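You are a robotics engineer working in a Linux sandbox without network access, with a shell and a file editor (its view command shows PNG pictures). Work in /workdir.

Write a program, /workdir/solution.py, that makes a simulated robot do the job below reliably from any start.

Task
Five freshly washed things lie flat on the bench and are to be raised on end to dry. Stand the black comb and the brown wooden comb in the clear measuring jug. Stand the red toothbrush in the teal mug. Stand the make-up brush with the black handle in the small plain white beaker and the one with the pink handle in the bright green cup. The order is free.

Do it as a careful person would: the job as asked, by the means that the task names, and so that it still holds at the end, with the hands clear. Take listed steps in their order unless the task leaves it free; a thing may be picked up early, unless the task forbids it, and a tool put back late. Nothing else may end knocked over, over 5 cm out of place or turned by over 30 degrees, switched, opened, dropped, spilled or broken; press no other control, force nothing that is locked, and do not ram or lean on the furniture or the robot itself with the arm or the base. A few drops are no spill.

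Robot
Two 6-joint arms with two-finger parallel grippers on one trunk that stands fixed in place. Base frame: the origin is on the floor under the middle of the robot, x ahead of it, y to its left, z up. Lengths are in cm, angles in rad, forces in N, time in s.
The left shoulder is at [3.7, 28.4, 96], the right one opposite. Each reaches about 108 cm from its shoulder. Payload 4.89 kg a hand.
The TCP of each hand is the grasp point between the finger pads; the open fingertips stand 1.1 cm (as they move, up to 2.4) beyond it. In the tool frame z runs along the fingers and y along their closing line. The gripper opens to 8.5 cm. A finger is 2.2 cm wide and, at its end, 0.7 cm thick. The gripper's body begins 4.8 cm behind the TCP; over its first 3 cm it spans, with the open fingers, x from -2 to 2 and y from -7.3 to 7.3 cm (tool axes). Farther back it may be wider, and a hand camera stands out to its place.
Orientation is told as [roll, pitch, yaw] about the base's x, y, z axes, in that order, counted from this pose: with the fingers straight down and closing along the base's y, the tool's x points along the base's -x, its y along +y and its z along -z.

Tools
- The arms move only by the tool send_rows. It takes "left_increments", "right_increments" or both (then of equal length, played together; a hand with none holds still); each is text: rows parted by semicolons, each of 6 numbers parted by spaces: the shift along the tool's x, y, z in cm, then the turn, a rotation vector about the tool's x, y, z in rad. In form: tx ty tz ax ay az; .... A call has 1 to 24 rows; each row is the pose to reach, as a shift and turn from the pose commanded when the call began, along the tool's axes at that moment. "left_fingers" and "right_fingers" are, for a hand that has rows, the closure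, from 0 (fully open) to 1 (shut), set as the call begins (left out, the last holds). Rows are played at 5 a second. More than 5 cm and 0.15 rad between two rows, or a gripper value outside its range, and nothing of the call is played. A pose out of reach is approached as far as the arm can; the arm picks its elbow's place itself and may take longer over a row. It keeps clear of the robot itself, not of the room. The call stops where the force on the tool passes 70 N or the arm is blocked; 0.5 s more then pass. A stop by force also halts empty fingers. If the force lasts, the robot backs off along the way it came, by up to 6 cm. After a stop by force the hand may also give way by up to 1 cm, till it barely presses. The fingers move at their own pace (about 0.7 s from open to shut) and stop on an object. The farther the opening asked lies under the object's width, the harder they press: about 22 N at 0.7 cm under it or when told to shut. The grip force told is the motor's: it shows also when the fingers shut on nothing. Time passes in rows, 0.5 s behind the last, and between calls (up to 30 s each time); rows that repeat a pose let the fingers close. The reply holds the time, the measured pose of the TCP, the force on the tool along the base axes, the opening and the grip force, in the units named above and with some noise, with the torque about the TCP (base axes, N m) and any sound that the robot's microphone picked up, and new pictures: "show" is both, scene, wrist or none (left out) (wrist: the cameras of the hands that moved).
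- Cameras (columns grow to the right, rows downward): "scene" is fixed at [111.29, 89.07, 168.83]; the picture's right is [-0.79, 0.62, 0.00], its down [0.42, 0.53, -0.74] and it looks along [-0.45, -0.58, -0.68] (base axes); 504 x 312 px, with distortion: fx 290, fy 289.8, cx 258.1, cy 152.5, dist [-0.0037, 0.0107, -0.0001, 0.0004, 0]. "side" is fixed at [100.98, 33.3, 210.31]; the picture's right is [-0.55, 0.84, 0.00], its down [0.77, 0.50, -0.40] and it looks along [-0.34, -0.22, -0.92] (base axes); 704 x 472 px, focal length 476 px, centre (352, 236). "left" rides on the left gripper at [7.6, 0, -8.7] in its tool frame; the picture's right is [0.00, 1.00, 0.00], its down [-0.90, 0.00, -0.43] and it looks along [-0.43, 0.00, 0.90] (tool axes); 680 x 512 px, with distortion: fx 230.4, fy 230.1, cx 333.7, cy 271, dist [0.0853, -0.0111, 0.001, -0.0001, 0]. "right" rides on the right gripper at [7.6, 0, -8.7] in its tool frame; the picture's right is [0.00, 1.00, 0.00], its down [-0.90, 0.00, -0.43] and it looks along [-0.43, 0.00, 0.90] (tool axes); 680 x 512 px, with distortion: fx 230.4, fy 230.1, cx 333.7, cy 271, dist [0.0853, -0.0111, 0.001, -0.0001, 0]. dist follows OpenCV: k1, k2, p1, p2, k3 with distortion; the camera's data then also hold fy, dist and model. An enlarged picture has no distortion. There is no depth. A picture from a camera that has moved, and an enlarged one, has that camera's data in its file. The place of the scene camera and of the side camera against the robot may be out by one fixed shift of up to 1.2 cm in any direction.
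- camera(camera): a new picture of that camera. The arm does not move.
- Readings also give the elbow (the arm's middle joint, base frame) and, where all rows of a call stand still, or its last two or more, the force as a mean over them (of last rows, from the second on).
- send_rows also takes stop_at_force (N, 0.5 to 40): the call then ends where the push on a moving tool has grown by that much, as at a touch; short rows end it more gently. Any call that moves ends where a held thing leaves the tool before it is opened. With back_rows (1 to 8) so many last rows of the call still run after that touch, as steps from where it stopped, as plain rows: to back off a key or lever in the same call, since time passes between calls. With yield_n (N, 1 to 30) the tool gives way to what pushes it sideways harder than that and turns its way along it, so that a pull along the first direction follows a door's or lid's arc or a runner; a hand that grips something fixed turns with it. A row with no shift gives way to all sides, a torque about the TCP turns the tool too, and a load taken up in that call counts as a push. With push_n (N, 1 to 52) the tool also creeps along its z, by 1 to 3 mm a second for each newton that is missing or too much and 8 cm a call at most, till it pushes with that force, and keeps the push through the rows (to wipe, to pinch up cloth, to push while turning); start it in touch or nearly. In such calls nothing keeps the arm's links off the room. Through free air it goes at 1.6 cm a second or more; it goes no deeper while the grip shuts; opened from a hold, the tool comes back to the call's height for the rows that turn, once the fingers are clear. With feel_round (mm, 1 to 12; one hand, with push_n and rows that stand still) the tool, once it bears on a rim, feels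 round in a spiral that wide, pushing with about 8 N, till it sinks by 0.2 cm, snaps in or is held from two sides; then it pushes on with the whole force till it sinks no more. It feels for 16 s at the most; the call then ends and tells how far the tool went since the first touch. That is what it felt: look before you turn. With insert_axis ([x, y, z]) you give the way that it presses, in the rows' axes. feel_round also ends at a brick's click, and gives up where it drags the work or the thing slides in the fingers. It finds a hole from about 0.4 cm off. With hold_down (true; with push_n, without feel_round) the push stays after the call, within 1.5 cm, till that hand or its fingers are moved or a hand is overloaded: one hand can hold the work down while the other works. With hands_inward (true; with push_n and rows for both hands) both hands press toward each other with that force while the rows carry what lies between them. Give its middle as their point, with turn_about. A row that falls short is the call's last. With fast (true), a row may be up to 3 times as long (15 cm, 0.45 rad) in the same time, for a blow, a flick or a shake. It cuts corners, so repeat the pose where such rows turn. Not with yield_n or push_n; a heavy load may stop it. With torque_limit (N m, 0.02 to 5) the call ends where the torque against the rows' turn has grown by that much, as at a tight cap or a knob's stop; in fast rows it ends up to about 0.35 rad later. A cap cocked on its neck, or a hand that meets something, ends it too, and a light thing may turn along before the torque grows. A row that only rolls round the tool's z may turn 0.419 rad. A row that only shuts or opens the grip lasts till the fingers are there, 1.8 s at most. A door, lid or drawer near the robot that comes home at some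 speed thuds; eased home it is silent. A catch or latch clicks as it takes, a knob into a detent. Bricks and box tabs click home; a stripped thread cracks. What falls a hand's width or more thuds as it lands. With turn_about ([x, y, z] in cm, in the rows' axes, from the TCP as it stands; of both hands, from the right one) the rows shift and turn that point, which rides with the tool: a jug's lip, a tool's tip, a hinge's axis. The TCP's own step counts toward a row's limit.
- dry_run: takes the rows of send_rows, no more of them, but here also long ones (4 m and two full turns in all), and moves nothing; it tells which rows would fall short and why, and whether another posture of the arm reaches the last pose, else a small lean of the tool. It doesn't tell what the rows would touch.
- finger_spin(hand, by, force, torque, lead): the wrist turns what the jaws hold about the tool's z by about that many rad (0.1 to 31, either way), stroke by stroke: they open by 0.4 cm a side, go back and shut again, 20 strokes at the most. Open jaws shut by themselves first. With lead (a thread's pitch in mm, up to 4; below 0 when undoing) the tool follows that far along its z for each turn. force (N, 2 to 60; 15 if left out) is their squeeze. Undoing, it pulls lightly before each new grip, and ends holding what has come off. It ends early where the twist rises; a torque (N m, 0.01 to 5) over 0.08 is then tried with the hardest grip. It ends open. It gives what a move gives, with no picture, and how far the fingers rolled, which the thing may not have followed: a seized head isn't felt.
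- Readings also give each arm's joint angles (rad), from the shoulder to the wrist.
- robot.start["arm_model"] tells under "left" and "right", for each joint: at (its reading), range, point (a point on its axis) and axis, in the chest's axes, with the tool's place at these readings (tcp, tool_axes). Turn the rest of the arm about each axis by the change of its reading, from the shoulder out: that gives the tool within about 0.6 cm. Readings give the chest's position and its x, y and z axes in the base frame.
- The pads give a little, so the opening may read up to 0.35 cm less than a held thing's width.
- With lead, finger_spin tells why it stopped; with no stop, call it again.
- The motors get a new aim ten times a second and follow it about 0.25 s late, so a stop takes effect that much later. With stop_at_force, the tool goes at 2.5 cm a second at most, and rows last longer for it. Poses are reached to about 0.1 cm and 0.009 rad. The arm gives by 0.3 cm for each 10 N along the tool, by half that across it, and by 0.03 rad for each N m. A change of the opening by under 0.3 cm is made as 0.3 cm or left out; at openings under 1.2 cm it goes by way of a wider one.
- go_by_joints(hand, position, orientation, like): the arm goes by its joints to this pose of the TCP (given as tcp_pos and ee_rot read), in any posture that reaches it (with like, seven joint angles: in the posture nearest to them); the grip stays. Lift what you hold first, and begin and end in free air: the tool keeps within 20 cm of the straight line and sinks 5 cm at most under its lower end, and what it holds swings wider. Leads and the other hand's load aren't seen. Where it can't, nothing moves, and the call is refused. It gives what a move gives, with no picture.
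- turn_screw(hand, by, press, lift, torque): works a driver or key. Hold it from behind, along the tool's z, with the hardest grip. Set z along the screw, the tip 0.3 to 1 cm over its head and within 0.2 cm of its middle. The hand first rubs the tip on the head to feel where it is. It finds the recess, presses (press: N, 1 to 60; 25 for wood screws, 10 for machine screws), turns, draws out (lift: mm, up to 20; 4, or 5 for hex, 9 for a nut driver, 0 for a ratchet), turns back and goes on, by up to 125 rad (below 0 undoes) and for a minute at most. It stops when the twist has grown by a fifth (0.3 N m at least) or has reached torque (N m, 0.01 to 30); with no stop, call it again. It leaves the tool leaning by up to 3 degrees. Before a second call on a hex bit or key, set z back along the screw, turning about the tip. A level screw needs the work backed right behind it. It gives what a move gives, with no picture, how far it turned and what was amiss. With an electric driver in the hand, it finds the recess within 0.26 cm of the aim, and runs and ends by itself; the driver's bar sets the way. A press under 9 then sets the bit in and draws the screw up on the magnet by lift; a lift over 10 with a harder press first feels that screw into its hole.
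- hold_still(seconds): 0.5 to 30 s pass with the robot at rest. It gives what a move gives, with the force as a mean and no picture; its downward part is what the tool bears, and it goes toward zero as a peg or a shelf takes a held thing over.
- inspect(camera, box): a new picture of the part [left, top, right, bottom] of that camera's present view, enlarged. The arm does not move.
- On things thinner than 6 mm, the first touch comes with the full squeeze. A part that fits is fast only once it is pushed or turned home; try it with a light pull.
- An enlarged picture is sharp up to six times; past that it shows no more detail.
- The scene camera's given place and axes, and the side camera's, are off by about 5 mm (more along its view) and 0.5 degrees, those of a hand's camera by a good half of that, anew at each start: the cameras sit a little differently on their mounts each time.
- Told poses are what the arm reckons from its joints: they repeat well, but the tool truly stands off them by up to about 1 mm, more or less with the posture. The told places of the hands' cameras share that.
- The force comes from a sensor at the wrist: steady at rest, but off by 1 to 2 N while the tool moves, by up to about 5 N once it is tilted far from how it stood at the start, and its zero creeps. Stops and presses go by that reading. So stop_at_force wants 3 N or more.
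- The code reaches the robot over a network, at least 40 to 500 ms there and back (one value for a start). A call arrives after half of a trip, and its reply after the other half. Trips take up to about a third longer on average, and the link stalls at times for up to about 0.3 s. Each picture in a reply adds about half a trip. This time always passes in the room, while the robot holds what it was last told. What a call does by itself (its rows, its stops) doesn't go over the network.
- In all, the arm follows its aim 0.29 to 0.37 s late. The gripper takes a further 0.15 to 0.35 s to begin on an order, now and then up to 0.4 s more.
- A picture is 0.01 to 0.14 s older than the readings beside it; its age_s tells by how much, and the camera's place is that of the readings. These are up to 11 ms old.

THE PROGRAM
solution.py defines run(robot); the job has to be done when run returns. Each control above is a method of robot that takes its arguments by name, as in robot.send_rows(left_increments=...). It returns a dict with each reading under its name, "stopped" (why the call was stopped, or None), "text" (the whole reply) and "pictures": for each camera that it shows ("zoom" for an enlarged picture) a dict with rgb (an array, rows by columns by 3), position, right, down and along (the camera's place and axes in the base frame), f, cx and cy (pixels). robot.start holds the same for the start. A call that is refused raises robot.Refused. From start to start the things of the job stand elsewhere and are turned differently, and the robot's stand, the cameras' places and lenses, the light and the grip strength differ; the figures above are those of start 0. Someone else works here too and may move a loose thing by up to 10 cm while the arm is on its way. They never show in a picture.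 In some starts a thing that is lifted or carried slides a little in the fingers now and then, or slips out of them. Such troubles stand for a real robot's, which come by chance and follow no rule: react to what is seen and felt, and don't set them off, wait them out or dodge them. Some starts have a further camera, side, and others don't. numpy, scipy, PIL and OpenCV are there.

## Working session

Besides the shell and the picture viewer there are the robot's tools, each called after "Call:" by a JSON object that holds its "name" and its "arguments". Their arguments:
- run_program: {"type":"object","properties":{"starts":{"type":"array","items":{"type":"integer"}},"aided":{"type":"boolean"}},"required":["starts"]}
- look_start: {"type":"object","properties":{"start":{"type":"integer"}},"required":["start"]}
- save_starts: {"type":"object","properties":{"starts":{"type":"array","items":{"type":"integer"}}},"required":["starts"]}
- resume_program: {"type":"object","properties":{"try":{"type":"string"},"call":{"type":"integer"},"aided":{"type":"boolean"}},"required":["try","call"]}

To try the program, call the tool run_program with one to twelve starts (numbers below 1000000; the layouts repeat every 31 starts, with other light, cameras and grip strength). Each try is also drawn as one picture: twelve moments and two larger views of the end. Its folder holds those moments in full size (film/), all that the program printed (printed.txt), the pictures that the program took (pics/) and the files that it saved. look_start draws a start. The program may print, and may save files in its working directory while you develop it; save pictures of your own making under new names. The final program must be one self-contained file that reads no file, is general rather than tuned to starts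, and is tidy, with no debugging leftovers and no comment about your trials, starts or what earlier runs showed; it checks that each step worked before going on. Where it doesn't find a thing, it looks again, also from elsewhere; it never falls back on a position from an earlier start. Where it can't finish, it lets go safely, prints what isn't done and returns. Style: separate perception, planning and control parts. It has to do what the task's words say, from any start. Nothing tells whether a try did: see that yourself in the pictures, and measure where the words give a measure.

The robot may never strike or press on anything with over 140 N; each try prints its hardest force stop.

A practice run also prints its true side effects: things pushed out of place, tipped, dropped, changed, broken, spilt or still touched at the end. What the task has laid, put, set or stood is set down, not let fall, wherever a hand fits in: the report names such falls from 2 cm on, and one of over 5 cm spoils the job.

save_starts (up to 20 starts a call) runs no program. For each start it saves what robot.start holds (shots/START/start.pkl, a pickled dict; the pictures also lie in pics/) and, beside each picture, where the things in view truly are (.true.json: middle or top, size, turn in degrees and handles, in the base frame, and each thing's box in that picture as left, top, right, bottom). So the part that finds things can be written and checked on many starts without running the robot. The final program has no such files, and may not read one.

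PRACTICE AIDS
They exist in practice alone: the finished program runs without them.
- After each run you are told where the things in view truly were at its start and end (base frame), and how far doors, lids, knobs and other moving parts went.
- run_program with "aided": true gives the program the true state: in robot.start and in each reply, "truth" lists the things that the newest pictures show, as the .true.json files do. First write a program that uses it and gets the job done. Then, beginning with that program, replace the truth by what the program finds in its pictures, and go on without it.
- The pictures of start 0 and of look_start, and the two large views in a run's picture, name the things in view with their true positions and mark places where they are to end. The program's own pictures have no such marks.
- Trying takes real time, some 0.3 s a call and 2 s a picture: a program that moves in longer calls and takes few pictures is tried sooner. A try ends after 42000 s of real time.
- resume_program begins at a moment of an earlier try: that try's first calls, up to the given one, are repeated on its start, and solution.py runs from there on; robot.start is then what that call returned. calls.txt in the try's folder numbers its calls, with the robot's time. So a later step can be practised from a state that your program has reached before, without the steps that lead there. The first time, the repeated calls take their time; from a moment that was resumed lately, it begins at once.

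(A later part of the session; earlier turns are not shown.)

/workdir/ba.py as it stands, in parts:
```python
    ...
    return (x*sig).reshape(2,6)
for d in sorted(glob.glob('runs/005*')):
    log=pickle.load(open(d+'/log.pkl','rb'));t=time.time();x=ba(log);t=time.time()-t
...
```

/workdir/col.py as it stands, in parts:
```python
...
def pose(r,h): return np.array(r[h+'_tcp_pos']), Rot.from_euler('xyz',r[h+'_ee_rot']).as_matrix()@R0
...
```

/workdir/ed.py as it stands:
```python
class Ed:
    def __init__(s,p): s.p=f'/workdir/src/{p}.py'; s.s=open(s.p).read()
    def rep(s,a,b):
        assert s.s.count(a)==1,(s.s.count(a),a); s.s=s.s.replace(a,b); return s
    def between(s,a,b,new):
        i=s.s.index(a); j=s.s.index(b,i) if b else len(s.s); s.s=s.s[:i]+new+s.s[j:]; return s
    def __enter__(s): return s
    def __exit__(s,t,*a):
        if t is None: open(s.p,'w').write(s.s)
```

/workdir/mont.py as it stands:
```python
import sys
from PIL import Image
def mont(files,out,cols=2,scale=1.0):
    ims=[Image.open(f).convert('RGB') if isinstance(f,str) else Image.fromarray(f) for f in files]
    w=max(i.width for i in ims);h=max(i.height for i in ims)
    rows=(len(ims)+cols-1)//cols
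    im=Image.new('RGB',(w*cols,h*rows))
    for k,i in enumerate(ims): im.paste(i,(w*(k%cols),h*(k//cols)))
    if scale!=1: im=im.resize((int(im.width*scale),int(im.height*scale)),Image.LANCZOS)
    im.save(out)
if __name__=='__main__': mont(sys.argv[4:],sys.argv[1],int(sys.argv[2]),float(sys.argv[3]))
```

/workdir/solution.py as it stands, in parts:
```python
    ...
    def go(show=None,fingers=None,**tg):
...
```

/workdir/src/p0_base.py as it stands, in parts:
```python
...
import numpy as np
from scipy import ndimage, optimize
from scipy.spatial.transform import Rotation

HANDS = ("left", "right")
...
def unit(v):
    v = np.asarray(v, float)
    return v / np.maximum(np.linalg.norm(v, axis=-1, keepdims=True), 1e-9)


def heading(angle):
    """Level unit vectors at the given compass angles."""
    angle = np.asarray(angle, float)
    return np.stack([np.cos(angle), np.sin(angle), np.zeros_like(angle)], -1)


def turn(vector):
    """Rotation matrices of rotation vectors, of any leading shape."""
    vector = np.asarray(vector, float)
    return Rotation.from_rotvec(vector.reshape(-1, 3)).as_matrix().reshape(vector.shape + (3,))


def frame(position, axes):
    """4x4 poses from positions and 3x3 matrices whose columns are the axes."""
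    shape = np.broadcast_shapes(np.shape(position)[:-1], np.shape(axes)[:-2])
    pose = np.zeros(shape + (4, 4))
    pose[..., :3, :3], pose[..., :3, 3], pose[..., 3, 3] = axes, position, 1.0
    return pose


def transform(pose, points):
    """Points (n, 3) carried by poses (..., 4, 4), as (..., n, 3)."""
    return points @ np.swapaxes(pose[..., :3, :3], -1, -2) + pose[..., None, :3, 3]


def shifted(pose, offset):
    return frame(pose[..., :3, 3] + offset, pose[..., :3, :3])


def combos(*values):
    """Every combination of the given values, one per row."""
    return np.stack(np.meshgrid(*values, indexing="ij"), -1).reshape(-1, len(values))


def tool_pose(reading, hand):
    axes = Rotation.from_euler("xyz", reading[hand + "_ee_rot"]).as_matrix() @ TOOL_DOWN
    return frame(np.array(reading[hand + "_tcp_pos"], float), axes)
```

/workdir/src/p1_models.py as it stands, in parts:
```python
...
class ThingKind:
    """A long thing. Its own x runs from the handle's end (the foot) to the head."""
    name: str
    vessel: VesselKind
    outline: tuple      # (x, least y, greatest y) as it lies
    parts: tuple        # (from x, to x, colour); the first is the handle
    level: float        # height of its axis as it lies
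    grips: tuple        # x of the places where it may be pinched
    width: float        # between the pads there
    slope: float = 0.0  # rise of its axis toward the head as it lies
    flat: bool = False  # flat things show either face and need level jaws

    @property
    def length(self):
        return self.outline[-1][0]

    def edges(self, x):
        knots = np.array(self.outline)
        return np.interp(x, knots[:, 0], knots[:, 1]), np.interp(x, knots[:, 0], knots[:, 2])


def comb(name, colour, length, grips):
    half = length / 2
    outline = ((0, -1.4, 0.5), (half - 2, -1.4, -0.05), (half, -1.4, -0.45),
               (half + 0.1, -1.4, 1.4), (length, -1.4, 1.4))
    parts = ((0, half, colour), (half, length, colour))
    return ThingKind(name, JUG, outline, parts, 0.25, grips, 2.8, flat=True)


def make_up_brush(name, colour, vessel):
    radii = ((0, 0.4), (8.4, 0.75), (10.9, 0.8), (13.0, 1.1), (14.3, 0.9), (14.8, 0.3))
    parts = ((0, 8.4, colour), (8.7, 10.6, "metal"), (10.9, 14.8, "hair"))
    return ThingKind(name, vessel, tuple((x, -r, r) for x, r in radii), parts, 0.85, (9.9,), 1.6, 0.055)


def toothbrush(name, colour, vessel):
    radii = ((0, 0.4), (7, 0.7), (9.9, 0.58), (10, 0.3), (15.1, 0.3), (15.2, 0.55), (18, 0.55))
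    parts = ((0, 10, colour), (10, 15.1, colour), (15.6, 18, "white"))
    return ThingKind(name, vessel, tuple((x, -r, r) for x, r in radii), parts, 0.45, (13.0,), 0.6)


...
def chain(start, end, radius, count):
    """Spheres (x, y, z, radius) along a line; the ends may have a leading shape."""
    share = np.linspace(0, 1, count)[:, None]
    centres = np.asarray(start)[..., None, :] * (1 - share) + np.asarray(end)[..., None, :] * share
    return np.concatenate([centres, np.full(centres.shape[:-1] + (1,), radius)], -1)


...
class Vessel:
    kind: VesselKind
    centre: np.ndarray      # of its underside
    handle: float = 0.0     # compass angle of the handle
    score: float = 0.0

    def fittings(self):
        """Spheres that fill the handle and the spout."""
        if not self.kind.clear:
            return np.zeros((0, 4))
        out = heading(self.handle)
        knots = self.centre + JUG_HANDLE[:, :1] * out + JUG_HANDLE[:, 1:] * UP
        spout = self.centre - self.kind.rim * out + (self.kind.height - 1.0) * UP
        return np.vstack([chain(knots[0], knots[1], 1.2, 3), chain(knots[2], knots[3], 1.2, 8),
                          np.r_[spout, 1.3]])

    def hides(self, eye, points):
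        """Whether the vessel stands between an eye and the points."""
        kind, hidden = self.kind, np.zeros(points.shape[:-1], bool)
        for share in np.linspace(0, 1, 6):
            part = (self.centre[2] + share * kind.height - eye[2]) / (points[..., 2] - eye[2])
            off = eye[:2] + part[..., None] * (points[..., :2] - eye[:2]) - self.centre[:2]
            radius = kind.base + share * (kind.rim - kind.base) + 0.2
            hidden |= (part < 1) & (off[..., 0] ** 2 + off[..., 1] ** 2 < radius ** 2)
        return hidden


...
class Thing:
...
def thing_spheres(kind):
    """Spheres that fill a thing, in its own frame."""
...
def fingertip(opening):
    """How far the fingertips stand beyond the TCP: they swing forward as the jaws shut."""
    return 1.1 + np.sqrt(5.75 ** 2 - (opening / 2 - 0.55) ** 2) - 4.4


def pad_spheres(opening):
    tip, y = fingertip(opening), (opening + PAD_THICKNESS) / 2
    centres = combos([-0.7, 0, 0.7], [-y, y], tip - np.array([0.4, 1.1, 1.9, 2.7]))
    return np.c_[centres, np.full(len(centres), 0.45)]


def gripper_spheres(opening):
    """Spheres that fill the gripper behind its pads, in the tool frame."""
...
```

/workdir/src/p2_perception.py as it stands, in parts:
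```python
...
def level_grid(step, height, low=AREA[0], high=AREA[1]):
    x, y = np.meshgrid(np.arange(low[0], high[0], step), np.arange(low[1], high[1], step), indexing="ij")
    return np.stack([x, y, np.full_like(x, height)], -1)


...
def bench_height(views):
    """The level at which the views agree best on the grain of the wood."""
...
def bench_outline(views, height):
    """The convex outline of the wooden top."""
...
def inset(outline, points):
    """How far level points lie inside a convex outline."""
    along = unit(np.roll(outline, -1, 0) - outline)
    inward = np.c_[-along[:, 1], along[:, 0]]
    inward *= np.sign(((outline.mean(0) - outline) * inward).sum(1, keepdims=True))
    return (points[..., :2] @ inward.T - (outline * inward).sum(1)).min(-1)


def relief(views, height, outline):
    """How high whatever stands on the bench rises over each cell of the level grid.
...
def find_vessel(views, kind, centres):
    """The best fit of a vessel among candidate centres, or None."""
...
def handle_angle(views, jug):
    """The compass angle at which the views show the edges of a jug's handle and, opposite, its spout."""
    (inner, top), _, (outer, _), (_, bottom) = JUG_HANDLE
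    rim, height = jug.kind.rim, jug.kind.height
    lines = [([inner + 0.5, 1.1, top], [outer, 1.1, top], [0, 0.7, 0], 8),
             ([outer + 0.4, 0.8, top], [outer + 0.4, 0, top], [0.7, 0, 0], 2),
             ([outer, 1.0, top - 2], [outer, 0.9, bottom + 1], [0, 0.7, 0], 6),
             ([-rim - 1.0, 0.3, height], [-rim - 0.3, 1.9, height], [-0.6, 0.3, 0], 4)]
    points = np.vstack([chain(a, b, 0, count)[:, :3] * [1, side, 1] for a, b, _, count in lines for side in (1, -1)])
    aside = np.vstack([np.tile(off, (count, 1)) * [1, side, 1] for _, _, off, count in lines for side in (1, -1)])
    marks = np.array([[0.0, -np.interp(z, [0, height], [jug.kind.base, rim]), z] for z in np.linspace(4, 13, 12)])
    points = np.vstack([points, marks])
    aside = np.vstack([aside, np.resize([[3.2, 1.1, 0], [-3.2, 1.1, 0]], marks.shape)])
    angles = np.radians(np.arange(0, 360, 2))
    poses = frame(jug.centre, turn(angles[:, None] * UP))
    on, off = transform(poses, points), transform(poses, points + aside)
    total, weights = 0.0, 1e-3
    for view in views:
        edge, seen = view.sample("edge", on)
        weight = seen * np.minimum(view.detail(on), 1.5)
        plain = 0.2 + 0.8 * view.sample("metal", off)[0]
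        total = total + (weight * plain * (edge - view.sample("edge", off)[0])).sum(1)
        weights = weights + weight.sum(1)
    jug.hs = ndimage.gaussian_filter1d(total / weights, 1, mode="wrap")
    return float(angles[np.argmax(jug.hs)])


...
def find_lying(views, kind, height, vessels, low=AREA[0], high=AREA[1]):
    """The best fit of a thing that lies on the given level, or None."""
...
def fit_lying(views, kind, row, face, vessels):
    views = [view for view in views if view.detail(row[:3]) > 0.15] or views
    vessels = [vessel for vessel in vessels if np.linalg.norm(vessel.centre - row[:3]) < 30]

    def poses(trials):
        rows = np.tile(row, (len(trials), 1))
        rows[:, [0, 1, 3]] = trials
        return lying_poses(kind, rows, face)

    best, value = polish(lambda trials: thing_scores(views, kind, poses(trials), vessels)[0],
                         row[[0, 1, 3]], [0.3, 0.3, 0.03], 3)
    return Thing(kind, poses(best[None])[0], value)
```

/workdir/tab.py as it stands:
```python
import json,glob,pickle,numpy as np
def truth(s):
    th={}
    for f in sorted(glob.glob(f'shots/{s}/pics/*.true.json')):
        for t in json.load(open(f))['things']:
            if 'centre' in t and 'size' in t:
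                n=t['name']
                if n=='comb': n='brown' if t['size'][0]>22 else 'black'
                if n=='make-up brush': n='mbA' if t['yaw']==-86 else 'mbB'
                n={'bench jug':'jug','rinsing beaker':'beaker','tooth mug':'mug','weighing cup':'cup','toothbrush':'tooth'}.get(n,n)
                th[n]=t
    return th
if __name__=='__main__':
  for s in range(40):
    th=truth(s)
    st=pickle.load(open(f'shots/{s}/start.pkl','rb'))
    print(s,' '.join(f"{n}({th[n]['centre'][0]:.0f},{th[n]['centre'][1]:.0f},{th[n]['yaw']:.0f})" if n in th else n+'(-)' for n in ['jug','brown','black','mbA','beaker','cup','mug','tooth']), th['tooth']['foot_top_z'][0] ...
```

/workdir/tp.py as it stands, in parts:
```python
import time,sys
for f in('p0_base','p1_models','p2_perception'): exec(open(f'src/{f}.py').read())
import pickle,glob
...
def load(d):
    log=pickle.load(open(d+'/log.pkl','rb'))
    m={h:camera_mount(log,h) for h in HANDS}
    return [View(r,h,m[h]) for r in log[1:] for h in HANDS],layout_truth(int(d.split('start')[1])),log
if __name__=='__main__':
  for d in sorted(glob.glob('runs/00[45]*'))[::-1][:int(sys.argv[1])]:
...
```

View /workdir/start0/pics/000_side.png

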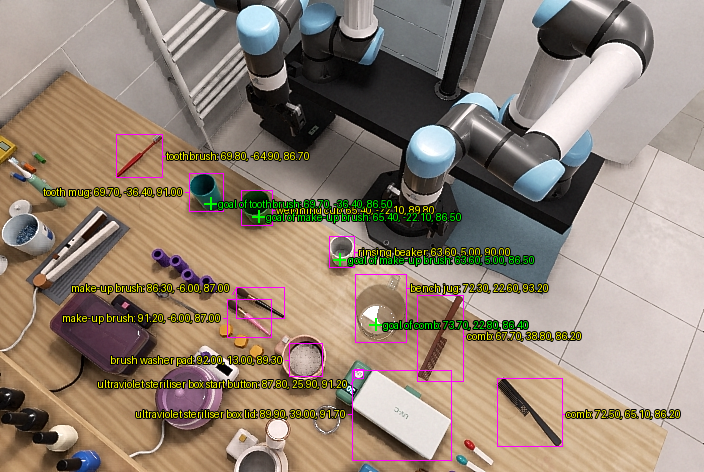

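```bash
cd /workdir && python3 - <<'E'
import pickle,numpy as np
s=pickle.load(open('shots/0/start.pkl','rb'))
import pprint
pprint.pprint(s['arm_model'],width=170)
print(s['text'][:1500])
log=pickle.load(open('runs/005_start32/log.pkl','rb'))
for r in log:
    print(r['time'],r['left_tcp_pos'],r['left_joint angles'],r['left_elbow'],r['right_tcp_pos'],r['right_joint angles'],r['right_elbow'])
print(log[-1]['text'])
E
python3 tab.py 2>/dev/null | head -45; ls runs/005_start32 runs/005_start32/pics
```

```text
{'left': {'at': [0.16371, 0.12217, 0.0, 1.41005, 1.53222, 1.5708, 0.16389],
          'axis': [[0.0, 0.0, -1.0],
                   [0.163, 0.9866, 0.0],
                   [0.0, 0.0, 0.0],
                   [0.163, 0.9866, 0.0],
                   [-0.163, -0.9866, 0.0],
                   [0.9866, -0.163, 0.0001],
                   [-0.0001, 0.0001, 1.0]],
          'point': [[6.0, 42.0, 0.0], [3.75, 28.38, 0.0], [3.75, 28.38, 0.0], [10.99, 40.47, 42.18], [49.64, 34.08, 43.7], [47.57, 21.55, 43.7], [57.44, 19.92, 33.7]],
          'range': [[-2.96706, 2.96706], [-1.65806, 1.95477], [0.0, 0.0], [0.03491, 2.86234], [-1.15192, 4.76475], [-2.96706, 2.96706], [-3.05433, 3.05433]],
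          'slides': [False, False, False, False, False, False, False],
          'tcp': [57.44, 19.92, 19.5],
          'tool_axes': [[-1.0, -0.0002, -0.0001], [-0.0002, 1.0, -0.0001], [0.0001, -0.0001, -1.0]]},
 'right': {'at': [0.19356, 0.02618, 0.0, 1.47376, 1.49854, 1.5708, 0.19373],
           'axis': [[0.0, 0.0, 1.0],
                    [-0.1923, 0.9813, 0.0],
                    [0.0, 0.0, 0.0],
                    [-0.1923, 0.9813, 0.0],
                    [0.1923, -0.9813, 0.0],
                    [-0.9813, -0.1923, 0.0015],
                    [-0.0015, -0.0002, -1.0]],
           'point': [[6.0, -42.0, 0.0],
                     [3.35, -28.46, 0.0],
                     [3.35, -28.46, 0.0],
                     [6.96, -41.1, 42.49],
                     [45.33, -33.58, 45.26],
                     [42.89, -21.12, 45.26],
                     [52.69, -19.2, 35.24]],
           'range': [[-2.96706, 2.96706], [-1.65806, 1.95477], [0.0, 0.0], [0.03491, 2.86234], [-1.15192, 4.76475], [-2.96706, 2.96706], [-3.05433, 3.05433]],
           'slides': [False, False, False, False, False, False, False],
           'tcp': [52.66, -19.2, 21.04],
           'tool_axes': [[-1.0, 0.0002, 0.0015], [0.0002, 1.0, -0.0002], [-0.0015, -0.0002, -1.0]]}}
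time: 0.0
left_tcp_pos: [57.44, 19.89, 115.51]
left_ee_rot: [0.0, 0.0, 0.0]
left_ft_force: [0.0, 0.0, 0.0]
left_ft_torque: [0.0, 0.0, 0.0]
left_grip_width: 8.5
left_grasp_force: 0.0
left_joint angles: [0.164, 0.122, 0.0, 1.41, 1.532, 1.571, 0.164]
left_elbow: [10.99, 40.51, 138.2]
right_tcp_pos: [52.65, -19.23, 117.05]
right_ee_rot: [0.0, 0.002, 0.0]
right_ft_force: [0.0, 0.0, 0.0]
right_ft_torque: [0.0, 0.0, 0.0]
right_grip_width: 8.5
right_grasp_force: 0.1
right_joint angles: [0.194, 0.026, 0.0, 1.473, 1.499, 1.571, 0.194]
right_elbow: [6.91, -41.1, 138.49]
chest position: [0.0, -0.0, 96.01]
chest axes: [[1.0, -0.0002, 0.0], [0.0002, 1.0, 0.0], [0.0, 0.0, 1.0]]
0.0 [63.3, 27.07, 108.9] [0.026, 0.206, 0.0, 1.478, 1.686, 1.571, 0.026] [14.7, 41.1, 137.59] [52.14, -20.53, 111.39] [0.169, 0.0, 0.0, 1.646, 1.646, 1.569, 0.169] [5.9, -41.31, 138.49]
3.7 [67.96, 10.03, 119.99] [0.283, 0.513, 0.0, 0.77, 1.283, 1.571, 0.283] [25.8, 35.49, 133.0] [67.97, -61.93, 120.05] [-0.52, 0.374, 0.0, 0.976, 1.347, 1.569, -0.518] [19.82, -49.1, 135.59]
6.6 [68.0, 36.02, 120.05] [-0.12, 0.295, 0.0, 1.08, 1.377, 1.571, -0.122] [18.4, 42.8, 136.7] [67.98, -35.98, 120.02] [-0.12, 0.295, 0.0, 1.082, 1.377, 1.569, -0.119] [18.31, -42.8, 136.7]
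9.5 [68.0, 62.1, 119.99] [-0.52, 0.375, 0.0, 0.974, 1.347, 1.571, -0.52] [19.81, 49.12, 135.6] [67.97, -9.97, 119.97] [0.283, 0.513, 0.0, 0.77, 1.283, 1.569, 0.284] [25.79, -35.51, 132.99]
13.7 [88.99, 52.01, 116.01] [-0.311, 0.654, 0.0, 0.77, 1.763, 1.468, -1.864] [30.91, 49.3, 129.7] [86.02, -11.02, 115.97] [0.239, 0.719, 0.0, 0.684, 1.794, 1.66, -1.347] [33.0, -34.7, 128.01]
17.2 [86.98, 15.03, 116.0] [0.185, 0.7, 0.0, 0.717, 1.808, 1.642, -1.401] [32.81, 36.3, 128.5] [88.98, -47.99, 116.03] [-0.258, 0.644, 0.0, 0.789, 1.77, 1.485, -1.817] [30.8, -47.9, 129.99]
time: 17.2
left_tcp_pos: [86.98, 15.03, 116.0]
left_ee_rot: [0.398, 0.0, -1.57]
left_ft_force: [0.3, 1.3, 1.8]
left_mean force: [0.26, 0.97, 1.51]
left_ft_torque: [-0.17, 0.11, -0.03]
left_grip_width: 8.52
left_grasp_force: 0.0
left_joint angles: [0.185, 0.7, 0.0, 0.717, 1.808, 1.642, -1.401]
left_elbow: [32.81, 36.3, 128.5]
right_tcp_pos: [88.98, -47.99, 116.03]
right_ee_rot: [-0.349, 0.003, 1.572]
right_ft_force: [0.5, -1.6, 0.0]
right_mean force: [0.64, -1.56, 0.09]
right_ft_torque: [0.24, 0.08, 0.06]
right_grip_width: 8.52
right_grasp_force: 0.1
right_joint angles: [-0.258, 0.644, 0.0, 0.789, 1.77, 1.485, -1.817]
right_elbow: [30.8, -47.9, 129.99]
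left joints allow a turn about the tool's z of: [1.571, -4.363]
right joints allow a turn about the tool's z of: [4.887, -1.222]
chest position: [-0.0, 0.0, 96.0]
chest axes: [[1.0, 0.0, 0.0], [0.0, 1.0, 0.0], [0.0, 0.0, 1.0]]
0 jug(72,23,-173) brown(68,39,-176) black(72,65,72) mbA(86,-6,-86) beaker(64,5,62) cup(65,-22,88) mug(70,-36,-16) tooth(70,-65,176) 86.0 True 230.4 (512, 680)
1 jug(70,16,163) brown(69,41,-60) black(84,50,-92) mbA(91,-11,-86) beaker(79,-4,-144) cup(71,-29,-101) mug(85,-32,-30) tooth(84,-51,64) 86.0 True 230.4 (512, 680)
2 jug(69,17,5) brown(66,57,109) black(80,39,72) mbA(86,-11,-86) beaker(75,-3,-163) cup(74,-13,-4) mug(71,-42,77) tooth(72,-57,-81) 86.0 True 230.4 (512, 680)
3 jug(60,15,174) brown(60,37,-121) black(71,57,88) mbA(81,-11,-86) beaker(57,-1,-166) cup(74,-22,88) mug(77,-40,-24) tooth(72,-58,-174) 86.0 True 230.4 (512, 680)
4 jug(67,13,95) brown(62,46,-107) black(75,45,-90) mbA(86,-6,-86) beaker(77,-12,81) cup(63,-8,150) mug(75,-26,16) tooth(72,-54,-73) 86.0 True 230.4 (512, 680)
5 jug(69,13,-15) brown(69,29,161) black(75,48,61) mbA(86,-16,-86) beaker(62,-4,65) cup(65,-18,-35) mug(62,-35,154) tooth(70,-59,-58) 86.0 True 230.4 (512, 680)
6 jug(70,17,-98) brown(68,44,-86) black(72,64,-149) mbA(86,-6,-86) beaker(78,1,-178) cup(74,-12,69) mug(71,-33,-53) tooth(61,-37,84) 86.0 True 230.4 (512, 680)
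7 jug(70,39,65) brown(56,32,-85) black(63,65,-137) mbA(81,-6,-86) beaker(63,11,-95) cup(63,-8,-53) mug(61,-25,-117) tooth(67,-61,140) 86.0 True 230.4 (512, 680)
8 jug(72,5,97) brown(61,46,94) black(74,49,-104) mbA(86,-6,-86) beaker(63,21,4) cup(68,-13,-36) mug(81,-23,-146) tooth(73,-56,105) 86.0 True 230.4 (512, 680)
9 jug(80,17,-94) brown(72,48,-106) black(80,40,-90) mbA(91,-11,-86) beaker(73,-5,128) cup(84,-17,4) mug(-) tooth(72,-66,106) 86.0 True 230.4 (512, 680)
10 jug(-) brown(56,48,-87) black(66,52,85) mbA(81,-6,-86) beaker(56,21,107) cup(68,-7,-156) mug(57,-26,-14) tooth(70,-45,-119) 86.0 True 230.4 (512, 680)
11 jug(65,15,19) brown(64,34,16) black(70,57,106) mbA(81,-11,-86) beaker(72,0,99) cup(64,-13,-72) mug(65,-34,163) tooth(68,-55,-15) 86.0 True 230.4 (512, 680)
12 jug(60,-4,95) brown(57,28,-84) black(72,40,-104) mbA(81,-16,-86) beaker(-) cup(67,-24,148) mug(59,-46,-145) tooth(71,-61,-68) 86.0 True 230.4 (512, 680)
13 jug(80,14,-96) brown(68,14,95) black(77,49,-31) mbA(91,-16,-86) beaker(79,-2,-108) cup(81,-24,43) mug(69,-45,149) tooth(81,-61,-170) 86.0 True 230.4 (512, 680)
14 jug(74,15,153) brown(69,42,-90) black(79,67,-13) mbA(91,-6,-86) beaker(73,-2,-172) cup(82,-12,-124) mug(78,-32,-49) tooth(81,-48,-42) 86.0 True 230.4 (512, 680)
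15 jug(65,21,-67) brown(55,51,-98) black(71,51,83) mbA(81,-11,-86) beaker(72,-10,3) cup(-) mug(64,-43,11) tooth(76,-63,-66) 86.0 True 230.4 (512, 680)
16 jug(69,12,114) brown(60,38,-86) black(78,36,103) mbA(86,-16,-86) beaker(74,-5,97) cup(-) mug(62,-52,38) tooth(86,-56,177) 86.0 True 230.4 (512, 680)
17 jug(71,14,-149) brown(70,38,-64) black(75,54,177) mbA(86,-11,-86) beaker(73,-3,60) cup(76,-21,-160) mug(64,-31,-45) tooth(77,-63,87) 86.0 True 230.4 (512, 680)
18 jug(69,16,90) brown(59,59,106) black(57,30,104) mbA(81,-11,-86) beaker(56,3,-20) cup(59,-15,9) mug(62,-42,-117) tooth(69,-29,136) 86.0 True 230.4 (512, 680)
19 jug(64,16,171) brown(62,57,-106) black(62,31,167) mbA(81,-11,-86) beaker(60,3,-20) cup(69,-16,130) mug(60,-44,6) tooth(75,-70,111) 86.0 True 230.4 (512, 680)
20 jug(65,17,120) brown(62,52,103) black(68,36,-2) mbA(81,-11,-86) beaker(65,-6,-73) cup(62,-16,-90) mug(74,-18,96) tooth(60,-38,-35) 86.0 True 230.4 (512, 680)
21 jug(69,16,90) brown(57,51,-76) black(68,38,64) mbA(81,-11,-86) beaker(73,-3,-42) cup(70,-17,61) mug(60,-37,-94) tooth(69,-71,120) 86.0 True 230.4 (512, 680)
22 jug(76,22,1) brown(69,55,-75) black(82,41,95) mbA(91,-6,-86) beaker(77,-0,-27) cup(-) mug(-) tooth(82,-32,92) 86.0 True 230.4 (512, 680)
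23 jug(65,8,-51) brown(69,26,14) black(74,40,68) mbA(86,-16,-86) beaker(62,-8,-108) cup(74,-17,-141) mug(64,-43,80) tooth(72,-63,103) 86.0 True 230.4 (512, 680)
24 jug(79,16,90) brown(69,38,-90) black(82,48,118) mbA(91,-11,-86) beaker(66,4,-82) cup(70,-12,39) mug(70,-32,130) tooth(76,-49,20) 86.0 True 230.4 (512, 680)
25 jug(70,20,8) brown(71,52,76) black(80,51,88) mbA(91,-6,-86) beaker(82,-2,48) cup(72,4,-100) mug(79,-43,-20) tooth(84,-62,-87) 86.0 True 230.4 (512, 680)
26 jug(82,15,-96) brown(66,39,-80) black(78,42,62) mbA(91,-11,-86) beaker(79,-2,-17) cup(80,-28,82) mug(84,-15,169) tooth(71,-51,163) 86.0 True 230.4 (512, 680)
27 jug(70,15,93) brown(64,38,-90) black(76,42,126) mbA(86,-11,-86) beaker(64,-4,126) cup(-) mug(68,-26,74) tooth(64,-60,95) 86.0 True 230.4 (512, 680)
28 jug(76,13,-88) brown(71,59,81) black(74,36,-54) mbA(91,-11,-86) beaker(69,-6,102) cup(-) mug(73,-29,-163) tooth(72,-55,-88) 86.0 True 230.4 (512, 680)
29 jug(69,11,90) brown(57,10,94) black(71,56,-136) mbA(81,-16,-86) beaker(75,-13,-99) cup(59,-9,130) mug(57,-44,136) tooth(71,-28,-10) 86.0 True 230.4 (512, 680)
30 jug(66,8,26) brown(65,36,71) black(78,52,-70) mbA(86,-16,-86) beaker(63,-15,27) cup(74,-19,92) mug(66,-42,-128) tooth(66,-62,142) 86.0 True 230.4 (512, 680)
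31 jug(72,23,-173) brown(68,39,-176) black(72,65,72) mbA(86,-6,-86) beaker(64,5,62) cup(65,-22,88) mug(70,-36,-16) tooth(70,-65,176) 86.0 True 230.4 (512, 680)
32 jug(70,16,163) brown(69,41,-60) black(84,50,-92) mbA(91,-11,-86) beaker(79,-4,-144) cup(71,-29,-101) mug(85,-32,-30) tooth(84,-51,64) 86.0 True 230.4 (512, 680)
33 jug(69,17,5) brown(66,57,109) black(80,39,72) mbA(86,-11,-86) beaker(75,-3,-163) cup(74,-13,-4) mug(71,-42,77) tooth(72,-57,-81) 86.0 True 230.4 (512, 680)
34 jug(60,15,174) brown(60,37,-121) black(71,57,88) mbA(81,-11,-86) beaker(57,-1,-166) cup(74,-22,88) mug(77,-40,-24) tooth(72,-58,-174) 86.0 True 230.4 (512, 680)
35 jug(67,13,95) brown(62,46,-107) black(75,45,-90) mbA(86,-6,-86) beaker(77,-12,81) cup(63,-8,150) mug(75,-26,16) tooth(72,-54,-73) 86.0 True 230.4 (512, 680)
36 jug(69,13,-15) brown(69,29,161) black(75,48,61) mbA(86,-16,-86) beaker(62,-4,65) cup(65,-18,-35) mug(62,-35,154) tooth(70,-59,-58) 86.0 True 230.4 (512, 680)
37 jug(70,17,-98) brown(68,44,-86) black(72,64,-149) mbA(86,-6,-86) beaker(78,1,-178) cup(74,-12,69) mug(71,-33,-53) tooth(61,-37,84) 86.0 True 230.4 (512, 680)
38 jug(70,39,65) brown(56,32,-85) black(63,65,-137) mbA(81,-6,-86) beaker(63,11,-95) cup(63,-8,-53) mug(61,-25,-117) tooth(67,-61,140) 86.0 True 230.4 (512, 680)
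39 jug(72,5,97) brown(61,46,94) black(74,49,-104) mbA(86,-6,-86) beaker(63,21,4) cup(68,-13,-36) mug(81,-23,-146) tooth(73,-56,105) 86.0 True 230.4 (512, 680)
runs/005_start32:
calls.txt
film
film.png
log.pkl
pics
printed.txt
solution.py

runs/005_start32/pics:
000_left.json
000_left.png
000_right.json
000_right.png
000_scene.json
000_scene.png
000_side.json
000_side.png
001_left.json
001_left.png
001_right.json
001_right.png
002_left.json
002_left.png
002_right.json
002_right.png
004_left.json
004_left.png
004_right.json
004_right.png
005_left.json
005_left.png
005_right.json
005_right.png
007_left.json
007_left.png
007_right.json
007_right.png
```

```bash
cd /workdir && cat > src/p3_planning.py <<'E'

# ======================================================================================
# Planning
# ======================================================================================

ROLL_LIMIT = 2.9            # of the last joint, either way
TILT_LIMIT = np.radians(68)  # of the tool from straight down
FAR = 5.0                   # gaps beyond this do not matter
HOVER = 9.0                 # how far back along the fingers a grasp is begun
JAW_PLAY = 1.7              # how much wider than a thing the jaws stand open
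OVER_RIM = 2.5              # how high over the rim a foot waits before it goes in
HOPELESS = 40.0             # a plan that costs more than this is not carried out


class Arm:
    """One arm with its elbow up; its measures come from the robot's own model."""

    def __init__(self, start, hand):
        model = start["arm_model"][hand]
        base, _, _, elbow, wrist, fork, flange, tcp = np.array([*model["point"], model["tcp"]])
        _, across, _, _, _, link, pointing = np.array(model["axis"])
        self.base = base + start["chest position"]
        self.upper = np.linalg.norm(np.cross(elbow - base, across))
        self.fore = np.linalg.norm(wrist - elbow)
        self.offset = (fork - base) @ across
        self.link = abs((flange - fork) @ link)
        self.hand = abs((tcp - fork) @ pointing)

    def wrist(self, positions, pointing):
        """The wrist's centre and the directions of the shoulder's axis and of the wrist's link."""
        centre = positions - self.hand * pointing
        x, y, _ = np.moveaxis(centre - self.base, -1, 0)
        bearing = np.arctan2(y, x) - np.arcsin(self.offset / np.maximum(np.hypot(x, y), 20))
        across = heading(bearing + np.pi / 2)
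        return centre, across, unit(np.cross(pointing, across))

    def span(self, positions, pointing):
        """The line from the shoulder to the forearm's end."""
        centre, across, link = self.wrist(positions, pointing)
        return centre - self.link * link - self.offset * across - self.base

    def slack(self, poses):
        """How much farther the arm could stretch."""
        return self.upper + self.fore - np.linalg.norm(self.span(poses[..., :3, 3], poses[..., :3, 2]), axis=-1)

    def roll(self, poses):
        link = self.wrist(poses[..., :3, 3], poses[..., :3, 2])[2]
        return np.arctan2((link * poses[..., :3, 1]).sum(-1), -(link * poses[..., :3, 0]).sum(-1))

    def poses(self, positions, pointing, roll):
        """Tool poses from the fingers' direction and the last joint's angle."""
        link = self.wrist(positions, pointing)[2]
        x = -(np.cos(roll)[..., None] * link + np.sin(roll)[..., None] * np.cross(pointing, link))
        return frame(positions, np.stack([x, np.cross(pointing, x), pointing], -1))

    def within_reach(self, poses):
        """The poses, drawn level toward the shoulder where the arm would be stretched out."""
        span = self.span(poses[..., :3, 3], poses[..., :3, 2])
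        most = np.sqrt(np.maximum((self.upper + self.fore - 0.7) ** 2 - span[..., 2:] ** 2, 0))
        level = span * [1, 1, 0]
        return shifted(poses, -unit(level) * np.maximum(np.linalg.norm(level, axis=-1, keepdims=True) - most, 0))

    def strain(self, poses):
        """A cost that rises steeply toward the ends of the arm's range."""
        tilt = np.arccos(np.clip(-poses[..., 2, 2], -1, 1))
        margins = [(self.slack(poses) - 0.5) / 1.0, (ROLL_LIMIT - abs(self.roll(poses))) / 0.08, (TILT_LIMIT - tilt) / 0.15]
        return sum(np.where(margin < 0, 1e3, 3 * np.exp(-abs(margin))) for margin in margins)

    def spheres(self, poses):
        """Spheres that fill the forearm and the wrist."""
        pointing = poses[..., :3, 2]
        centre, across, link = self.wrist(poses[..., :3, 3], pointing)
        span = self.span(poses[..., :3, 3], pointing)
        length = np.linalg.norm(span, axis=-1, keepdims=True)
        along = np.minimum((length ** 2 + self.upper ** 2 - self.fore ** 2) / (2 * length), self.upper)
        elbow = self.base + unit(span) * along + np.cross(unit(span), across) * np.sqrt(self.upper ** 2 - along ** 2)
        end, fork = self.base + span, centre - self.link * link
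        return np.concatenate([chain(elbow, end, 4.3, 9), chain(end - 0.15 * (fork - end), fork, 4.4, 4),
                               chain(fork - 2 * link, centre, 4.4, 4),
                               chain(centre - 2 * pointing, centre + 7 * pointing, 4.3, 3)], -2)


def carried(poses, spheres):
    """Spheres of a moving frame at each of its poses."""
    centres = transform(poses, spheres[:, :3])
    return np.concatenate([centres, np.broadcast_to(spheres[:, 3:], centres.shape[:-1] + (1,))], -1)


def hand_spheres(opening):
    return np.vstack([pad_spheres(opening), gripper_spheres(opening), CAMERA_SPHERES])


def wall_distance(vessel, points):
    """How far points lie from a vessel's wall."""
    kind = vessel.kind
    radius = np.linalg.norm(points[..., :2] - vessel.centre[:2], axis=-1) - kind.base + kind.wall / 2
    rise, flare = points[..., 2] - vessel.centre[2], kind.rim - kind.base
    share = np.clip((radius * flare + rise * kind.height) / (flare ** 2 + kind.height ** 2), 0, 1)
    return np.hypot(radius - share * flare, rise - share * kind.height) - kind.wall / 2


class Obstacles:
    """Everything that a hand, its arm and its load have to keep clear of."""

    def __init__(self, scene, but=None, more=()):
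        self.scene = scene
        self.groups = [vessel.fittings() for vessel in scene.vessels.values() if vessel.kind.clear]
        self.groups += [thing.spheres() for thing in scene.things.values() if thing.kind is not but]
        self.groups += list(more)

    def gaps(self, spheres):
        """The least gap of each set of spheres (..., n, 4) to what has a known shape."""
        centres, radii = spheres[..., :3], spheres[..., 3]
        gaps = np.full(radii.shape, FAR)
        for vessel in self.scene.vessels.values():
            gaps = np.minimum(gaps, wall_distance(vessel, centres) - radii)
        for group in self.groups:
            low, high = (group[:, :3] - group[:, 3:]).min(0), (group[:, :3] + group[:, 3:]).max(0)
            near = np.maximum(low - centres, centres - high).max(-1) < gaps + radii
            gaps[near] = np.minimum(gaps[near], (cdist(centres[near], group[:, :3]) - group[:, 3]).min(1) - radii[near])
        return gaps.min(-1)

    def crowding(self, spheres, grounded=False):
        """A cost of being near things. The clutter's shape is only roughly known, so it counts softly."""
        cost = 10 * np.exp(-self.gaps(spheres) / 0.6)
        cost += 3 * np.exp(-np.minimum((self.scene.clutter(spheres[..., :3]) - spheres[..., 3]).min(-1), FAR))
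        if not grounded:
            cost += 10 * np.exp(-((spheres[..., 2] - spheres[..., 3]).min(-1) - self.scene.height) / 0.4)
        return cost

    def cost(self, arm, poses, opening, load=None):
        """The crowding of each tool pose; load holds the spheres of a held thing in the tool frame."""
        cost = self.crowding(carried(poses, pad_spheres(opening)), grounded=True)
        for spheres in (carried(poses, gripper_spheres(opening)), carried(poses, CAMERA_SPHERES), arm.spheres(poses)):
            cost += self.crowding(spheres)
        return cost if load is None else cost + 0.3 * self.crowding(carried(poses, load), grounded=True)


def route(obstacles, arm, start, goal, opening, load=None):
    """A path of tool poses that goes up, across and down, as low as is well clear; and its crowding."""
    ends = np.array([start, goal])
    share = np.r_[np.zeros(8), np.linspace(0, 1, 40), np.ones(8)]
    lifted = np.r_[np.linspace(0, 1, 8, endpoint=False), np.ones(40), np.linspace(1, 0, 9)[1:]]
    blend = np.c_[1 - share, share]
    direct, pointing, roll = blend @ ends[:, :3, 3], unit(blend @ ends[:, :3, 2]), blend @ arm.roll(ends)
    options = []
    for extra in (None, 0, 4, 8, 13, 19, 26):
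        rise = 0 if extra is None else lifted * (ends[:, 2, 3].max() + extra - direct[:, 2])
        path = arm.within_reach(arm.poses(direct + np.multiply.outer(rise, UP), pointing, roll))
        path[[0, -1]] = ends
        crowding = obstacles.cost(arm, path, opening, load)
        added = np.max(crowding - np.where(share < 0.5, crowding[0], crowding[-1]) * (1 - lifted))
        options.append((10 * added + 0.1 * np.max(rise) + crowding.mean(), added, path))
        if added < 0.1:
            break
    _, added, path = min(options, key=lambda option: option[0])
    return path, added


def backed(poses, distance):
    """The poses drawn back along the fingers."""
    return shifted(poses, -distance * poses[..., :3, 2])


def jaw_opening(kind):
    return kind.width + JAW_PLAY


def grasp_styles(kind):
    """Rows of (grip's place, lean over the head, roll about the thing, camera's turn), and a cost of each."""
    rolls = [0] if kind.flat else [-18, -12, -6, 0, 6, 12, 18]
    rows = combos(kind.grips, np.radians([0, 12, 20, 28, 36, 44]), np.radians(rolls), [0, np.pi])
    _, lean, roll, camera = rows.T
    return rows, ((lean - kind.lean) / 0.3) ** 2 + (roll / 0.17) ** 2 + 2.5 * (camera > 0)


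def grasp_poses(thing, styles):
    """Tool poses that pinch a lying thing across its width with the pads as low as they can go."""
    kind = thing.kind
    grip, lean, roll, camera = styles.T
    along = thing.pose[:3, 0]
    bearing = np.arctan2(along[1], along[0])
    axes = turn(roll[:, None] * heading(bearing)) @ turn(bearing * UP) @ turn(lean[:, None] * [0, 1, 0]) \
        @ TOOL_DOWN @ turn(camera[:, None] * UP)
    overhang = abs(axes[:, 2, 0]) * PAD_HALF_WIDTH + abs(axes[:, 2, 1]) * (jaw_opening(kind) / 2 + PAD_THICKNESS)
    depth = (thing.point(grip)[:, 2] - thing.support - overhang) / -axes[:, 2, 2]
    half = PAD_HALF_WIDTH / np.cos(lean)
    covered = np.clip((depth + 0.2) / np.maximum(np.sin(lean), 1e-3), -half, half)
    centres = thing.point(grip + (covered - half) / 2)
    return frame(centres - axes[:, :, 2] * (fingertip(kind.width) - depth)[:, None], axes)


def standing_poses(kind, vessel):
    """Poses of a thing with its foot on a vessel's floor, leaning toward the rim; and a cost of each."""
    shape = vessel.kind
    bearing, lean, gap, spin = combos(np.radians(np.arange(0, 360, 15)), np.radians([8, 14, 20, 26, 32]), [0.5, 1.0, 1.6],
                                      np.radians([0, -35, 35])).T
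    depth = shape.height - shape.floor
    half = max(np.abs(kind.edges(depth)))
    mouth = shape.rim - shape.wall
    touch = np.sqrt(mouth ** 2 - half ** 2) - kind.level if kind.flat else mouth - half / np.cos(lean)
    foot = touch - gap - depth * np.tan(lean)
    along = UP * np.cos(lean)[:, None] + heading(bearing) * np.sin(lean)[:, None]
    across = heading(bearing + np.pi / 2)
    axes = turn(along * spin[:, None]) @ np.stack([along, across, np.cross(along, across)], -1)
    poses = frame(vessel.centre + heading(bearing) * foot[:, None] + (shape.floor + 0.25) * UP, axes)
    fits = abs(foot) < shape.base - shape.wall - max(np.abs(kind.edges(0))) - 0.8
    cost = 0.8 * gap + (spin / 0.6) ** 2 + ((lean - 0.33) / 0.25) ** 2
    return poses[fits], cost[fits]


def entry_height(vessel):
    """How far over its last pose a thing waits with its foot clear of the rim."""
    return vessel.kind.height - vessel.kind.floor + OVER_RIM


def plan_placing(obstacles, arm, kind, hold, vessel):
    """The best tool pose at which to let go of a thing that has the pose hold in the tool frame; and its cost."""
    poses, cost = standing_poses(kind, vessel)
    if hold[:3, 2] @ UP > 0:
        poses = poses @ frame(np.zeros(3), np.diag([1.0, -1.0, -1.0]))
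    tools = poses @ np.linalg.inv(hold)
    stages = [tools, shifted(tools, entry_height(vessel) * UP), backed(tools, HOVER)]
    cost = cost + np.max([arm.strain(stage) for stage in stages], 0)
    good = np.flatnonzero(cost < HOPELESS)
    if not len(good):
        return None, np.inf
    load = carried(hold, thing_spheres(kind))
    cost[good] += obstacles.cost(arm, tools[good], jaw_opening(kind), load)
    good = good[np.argsort(cost[good])[:40]]
    ways = [shifted(tools[good], share * entry_height(vessel) * UP) for share in (0.25, 0.5, 0.75, 1)]
    cost[good] += obstacles.cost(arm, np.array(ways), kind.width, load).max(0)
    cost[good] += obstacles.cost(arm, np.array([backed(tools[good], d) for d in (3, 6, HOVER)]), jaw_opening(kind)).max(0)
    best = good[np.argmin(cost[good])]
    return tools[best], cost[best]


@dataclass
class Plan:
    hand: str
    style: np.ndarray       # a row of grasp_styles
    cost: float


def plan_grasp(obstacles, arms, thing, vessel):
    """The hand and grasp that serve best both to take a thing and to stand it in its vessel, or None."""
    styles, liking = grasp_styles(thing.kind)
    tools = grasp_poses(thing, styles)
    stages = np.array([tools, backed(tools, 3), backed(tools, 6), backed(tools, HOVER)])
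    plans = []
    for hand, arm in arms.items():
        cost = liking + arm.strain(stages[:2]).max(0) + 1e3 * (abs(arm.roll(stages[-1])) > ROLL_LIMIT)
        cost += obstacles[hand].cost(arm, arm.within_reach(stages), jaw_opening(thing.kind)).max(0)
        plans += [Plan(hand, styles[i], cost[i]) for i in np.flatnonzero(cost < HOPELESS)]
    best = None
    for plan in sorted(plans, key=lambda plan: plan.cost)[:24]:
        if best and plan.cost + 1.5 > best.cost:
            break
        hold = np.linalg.inv(grasp_poses(thing, plan.style[None])[0]) @ thing.pose
        plan.cost += plan_placing(obstacles[plan.hand], arms[plan.hand], thing.kind, hold, vessel)[1]
        if plan.cost < (best.cost if best else HOPELESS):
            best = plan
    return best
E
python3 - <<'E'
import sys; sys.path.insert(0,'/workdir')
from ed import Ed
with Ed('p0_base') as e:
    e.rep("from scipy import ndimage, optimize\n","from scipy import ndimage\nfrom scipy.spatial.distance import cdist\n")
    e.rep("import Rotation\n","import Rotation, Slerp\n")
with Ed('p1_models') as e:
    e.rep("    slope: float = 0.0  # rise","    lean: float         # how far the hand best leans over the head\n    slope: float = 0.0  # rise")
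    e.rep("0.25, grips, 2.8, flat=True)","0.25, grips, 2.8, 0.4, flat=True)")
    e.rep("0.85, (9.9,), 1.6, 0.055)","0.85, (9.9,), 1.6, 0.5, 0.055)")
    e.rep("0.45, (13.0,), 0.6)","0.45, (13.0,), 0.6, 0.5)")
    e.rep("""    score: float = 0.0

    def point(self, x):""","""    score: float = 0.0
    support: float = 0.0    # height of what it lies on

    def point(self, x):""")
with Ed('p2_perception') as e:
    e.rep("""    jug.hs = ndimage.gaussian_filter1d(total / weights, 1, mode="wrap")
    return float(angles[np.argmax(jug.hs)])""","""    return float(angles[np.argmax(ndimage.gaussian_filter1d(total / weights, 1, mode="wrap"))])""")
    e.rep("    return Thing(kind, poses(best[None])[0], value)\n","""    return Thing(kind, poses(best[None])[0], value, row[2] - kind.level)


# ---- The whole scene -----------------------------------------------------------------

@dataclass
class Scene:
    height: float           # of the bench top
    outline: np.ndarray     # of the bench top
    vessels: dict = field(default_factory=dict)
    things: dict = field(default_factory=dict)
    room: np.ndarray = None  # distance to the clutter, over the level grid and upward

    def map_clutter(self, views):
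        \"\"\"Note how far each place lies from whatever else stands on the bench.\"\"\"
        tops, ground = relief(views, self.height, self.outline), level_grid(RELIEF_CELL, self.height)
        known = [np.r_[vessel.centre, vessel.kind.rim + 0.5][None] for vessel in self.vessels.values()]
        known += [vessel.fittings() for vessel in self.vessels.values()] + [thing.spheres() for thing in self.things.values()]
        for x, y, _, radius in np.vstack(known + [np.zeros((0, 4))]):
            tops[np.hypot(ground[..., 0] - x, ground[..., 1] - y) < radius + 1.2] = 0
        tops = 1.15 * ndimage.grey_opening(tops, 3)
        solid = np.arange(0.5, 36, RELIEF_CELL) < tops[..., None]
        solid[0, 0, 0] = True
        self.room = RELIEF_CELL * (ndimage.distance_transform_edt(~solid) - ndimage.distance_transform_edt(solid))

    def clutter(self, points):
        \"\"\"How far points lie from the clutter; negative within it.\"\"\"
        cells = np.rint((points - np.r_[AREA[0], self.height + 0.5]) / RELIEF_CELL).astype(int)
        return self.room[tuple(np.moveaxis(np.clip(cells, 0, np.array(self.room.shape) - 1), -1, 0))]
""")
E
cat > t4.py <<'E'
import time,sys,pickle,glob
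for f in('p0_base','p1_models','p2_perception','p3_planning'): exec(open(f'src/{f}.py').read())
from dev import truth_of,surveys,mont
src=open('tp.py').read(); exec(src[src.index('OLD='):src.index('if __name__')])
def scene_of(d):
    views,th,log=load(d)
    z=bench_height(views);sc=Scene(z,bench_outline(views,z))
    g=level_grid(.8,z).reshape(-1,3);g=g[inset(sc.outline,g)>1]
    for k in VESSELS: sc.vessels[k]=find_vessel(views,k,g)
    sc.vessels[JUG].handle=handle_angle(views,sc.vessels[JUG])
    for k in THINGS: sc.things[k]=find_lying(views,k,z,sc.vessels.values())
    t=time.time();sc.map_clutter(views);print('clutter',time.time()-t)
    return sc,log
if __name__=='__main__':
    ims=[]
    for d in sorted(glob.glob('runs/005*')):
        sc,log=scene_of(d)
        tops=(sc.room<0).sum(2)*.5
        im=cv2.applyColorMap(np.clip(tops*14,0,255).astype(np.uint8),cv2.COLORMAP_TURBO)[...,::-1];im=cv2.resize(im,None,fx=2,fy=2,interpolation=0)
        px=lambda p:(int((p[1]-AREA[0,1])*4),int((p[0]-AREA[0,0])*4))
        for v in sc.vessels.values(): cv2.circle(im,px(v.centre),int(v.kind.rim*4),(255,255,255))
        for t in sc.things.values(): cv2.line(im,px(t.point(0)),px(t.point(t.kind.length)),(255,255,255))
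        ims.append(im)
        pickle.dump((sc.height,sc.outline,sc.room.astype(np.float16)),open(d+'/clutter.pkl','wb'))
    mont(ims,'/tmp/a.png',2)
    arms={h:Arm(log[0],h) for h in HANDS}
    for r in log:
        for h in HANDS:
            T=tool_pose(r,h);a=arms[h];print(h,a.roll(T).round(3),r[h+'_joint angles'][6],a.spheres(T)[0,:3].round(1),r[h+'_elbow'],abs(a.poses(T[:3,3],T[:3,2],a.roll(T))-T).max().round(4))
E
python3 t4.py
```

```text
clutter 2.0034191608428955
clutter 1.8878509998321533
clutter 1.939272403717041
clutter 1.8314857482910156
clutter 1.945343255996704
clutter 1.8069016933441162
left -0.281 0.281 [ 11.2  40.5 138.2] [10.99, 39.81, 138.2] 0.0
right -0.124 -0.124 [  4.7 -41.8 138.5] [4.71, -41.1, 138.5] 0.0
left -0.283 0.283 [ 26.1  36.2 133. ] [25.81, 35.5, 133.0] 0.0
right -0.516 -0.517 [ 19.5 -49.7 135.6] [19.89, -49.1, 135.5] 0.0
left 0.121 -0.122 [ 18.2  43.5 136.7] [18.31, 42.8, 136.7] 0.0
right -0.118 -0.119 [ 18.3 -43.5 136.7] [18.32, -42.79, 136.7] 0.0
left 0.519 -0.52 [ 19.4  49.7 135.6] [19.79, 49.09, 135.59] 0.0
right 0.286 0.286 [ 26.  -36.1 133. ] [25.8, -35.49, 133.01] 0.0
left 1.863 -1.864 [ 30.7  50.  129.7] [30.9, 49.3, 129.69] 0.0
right -1.35 -1.349 [ 33.3 -35.3 127.9] [33.09, -34.61, 127.89] 0.0
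left 1.403 -1.401 [ 32.8  37.  128.6] [32.71, 36.31, 128.59] 0.0
right -1.82 -1.82 [ 30.6 -48.5 130. ] [30.8, -47.8, 130.0] 0.0
```

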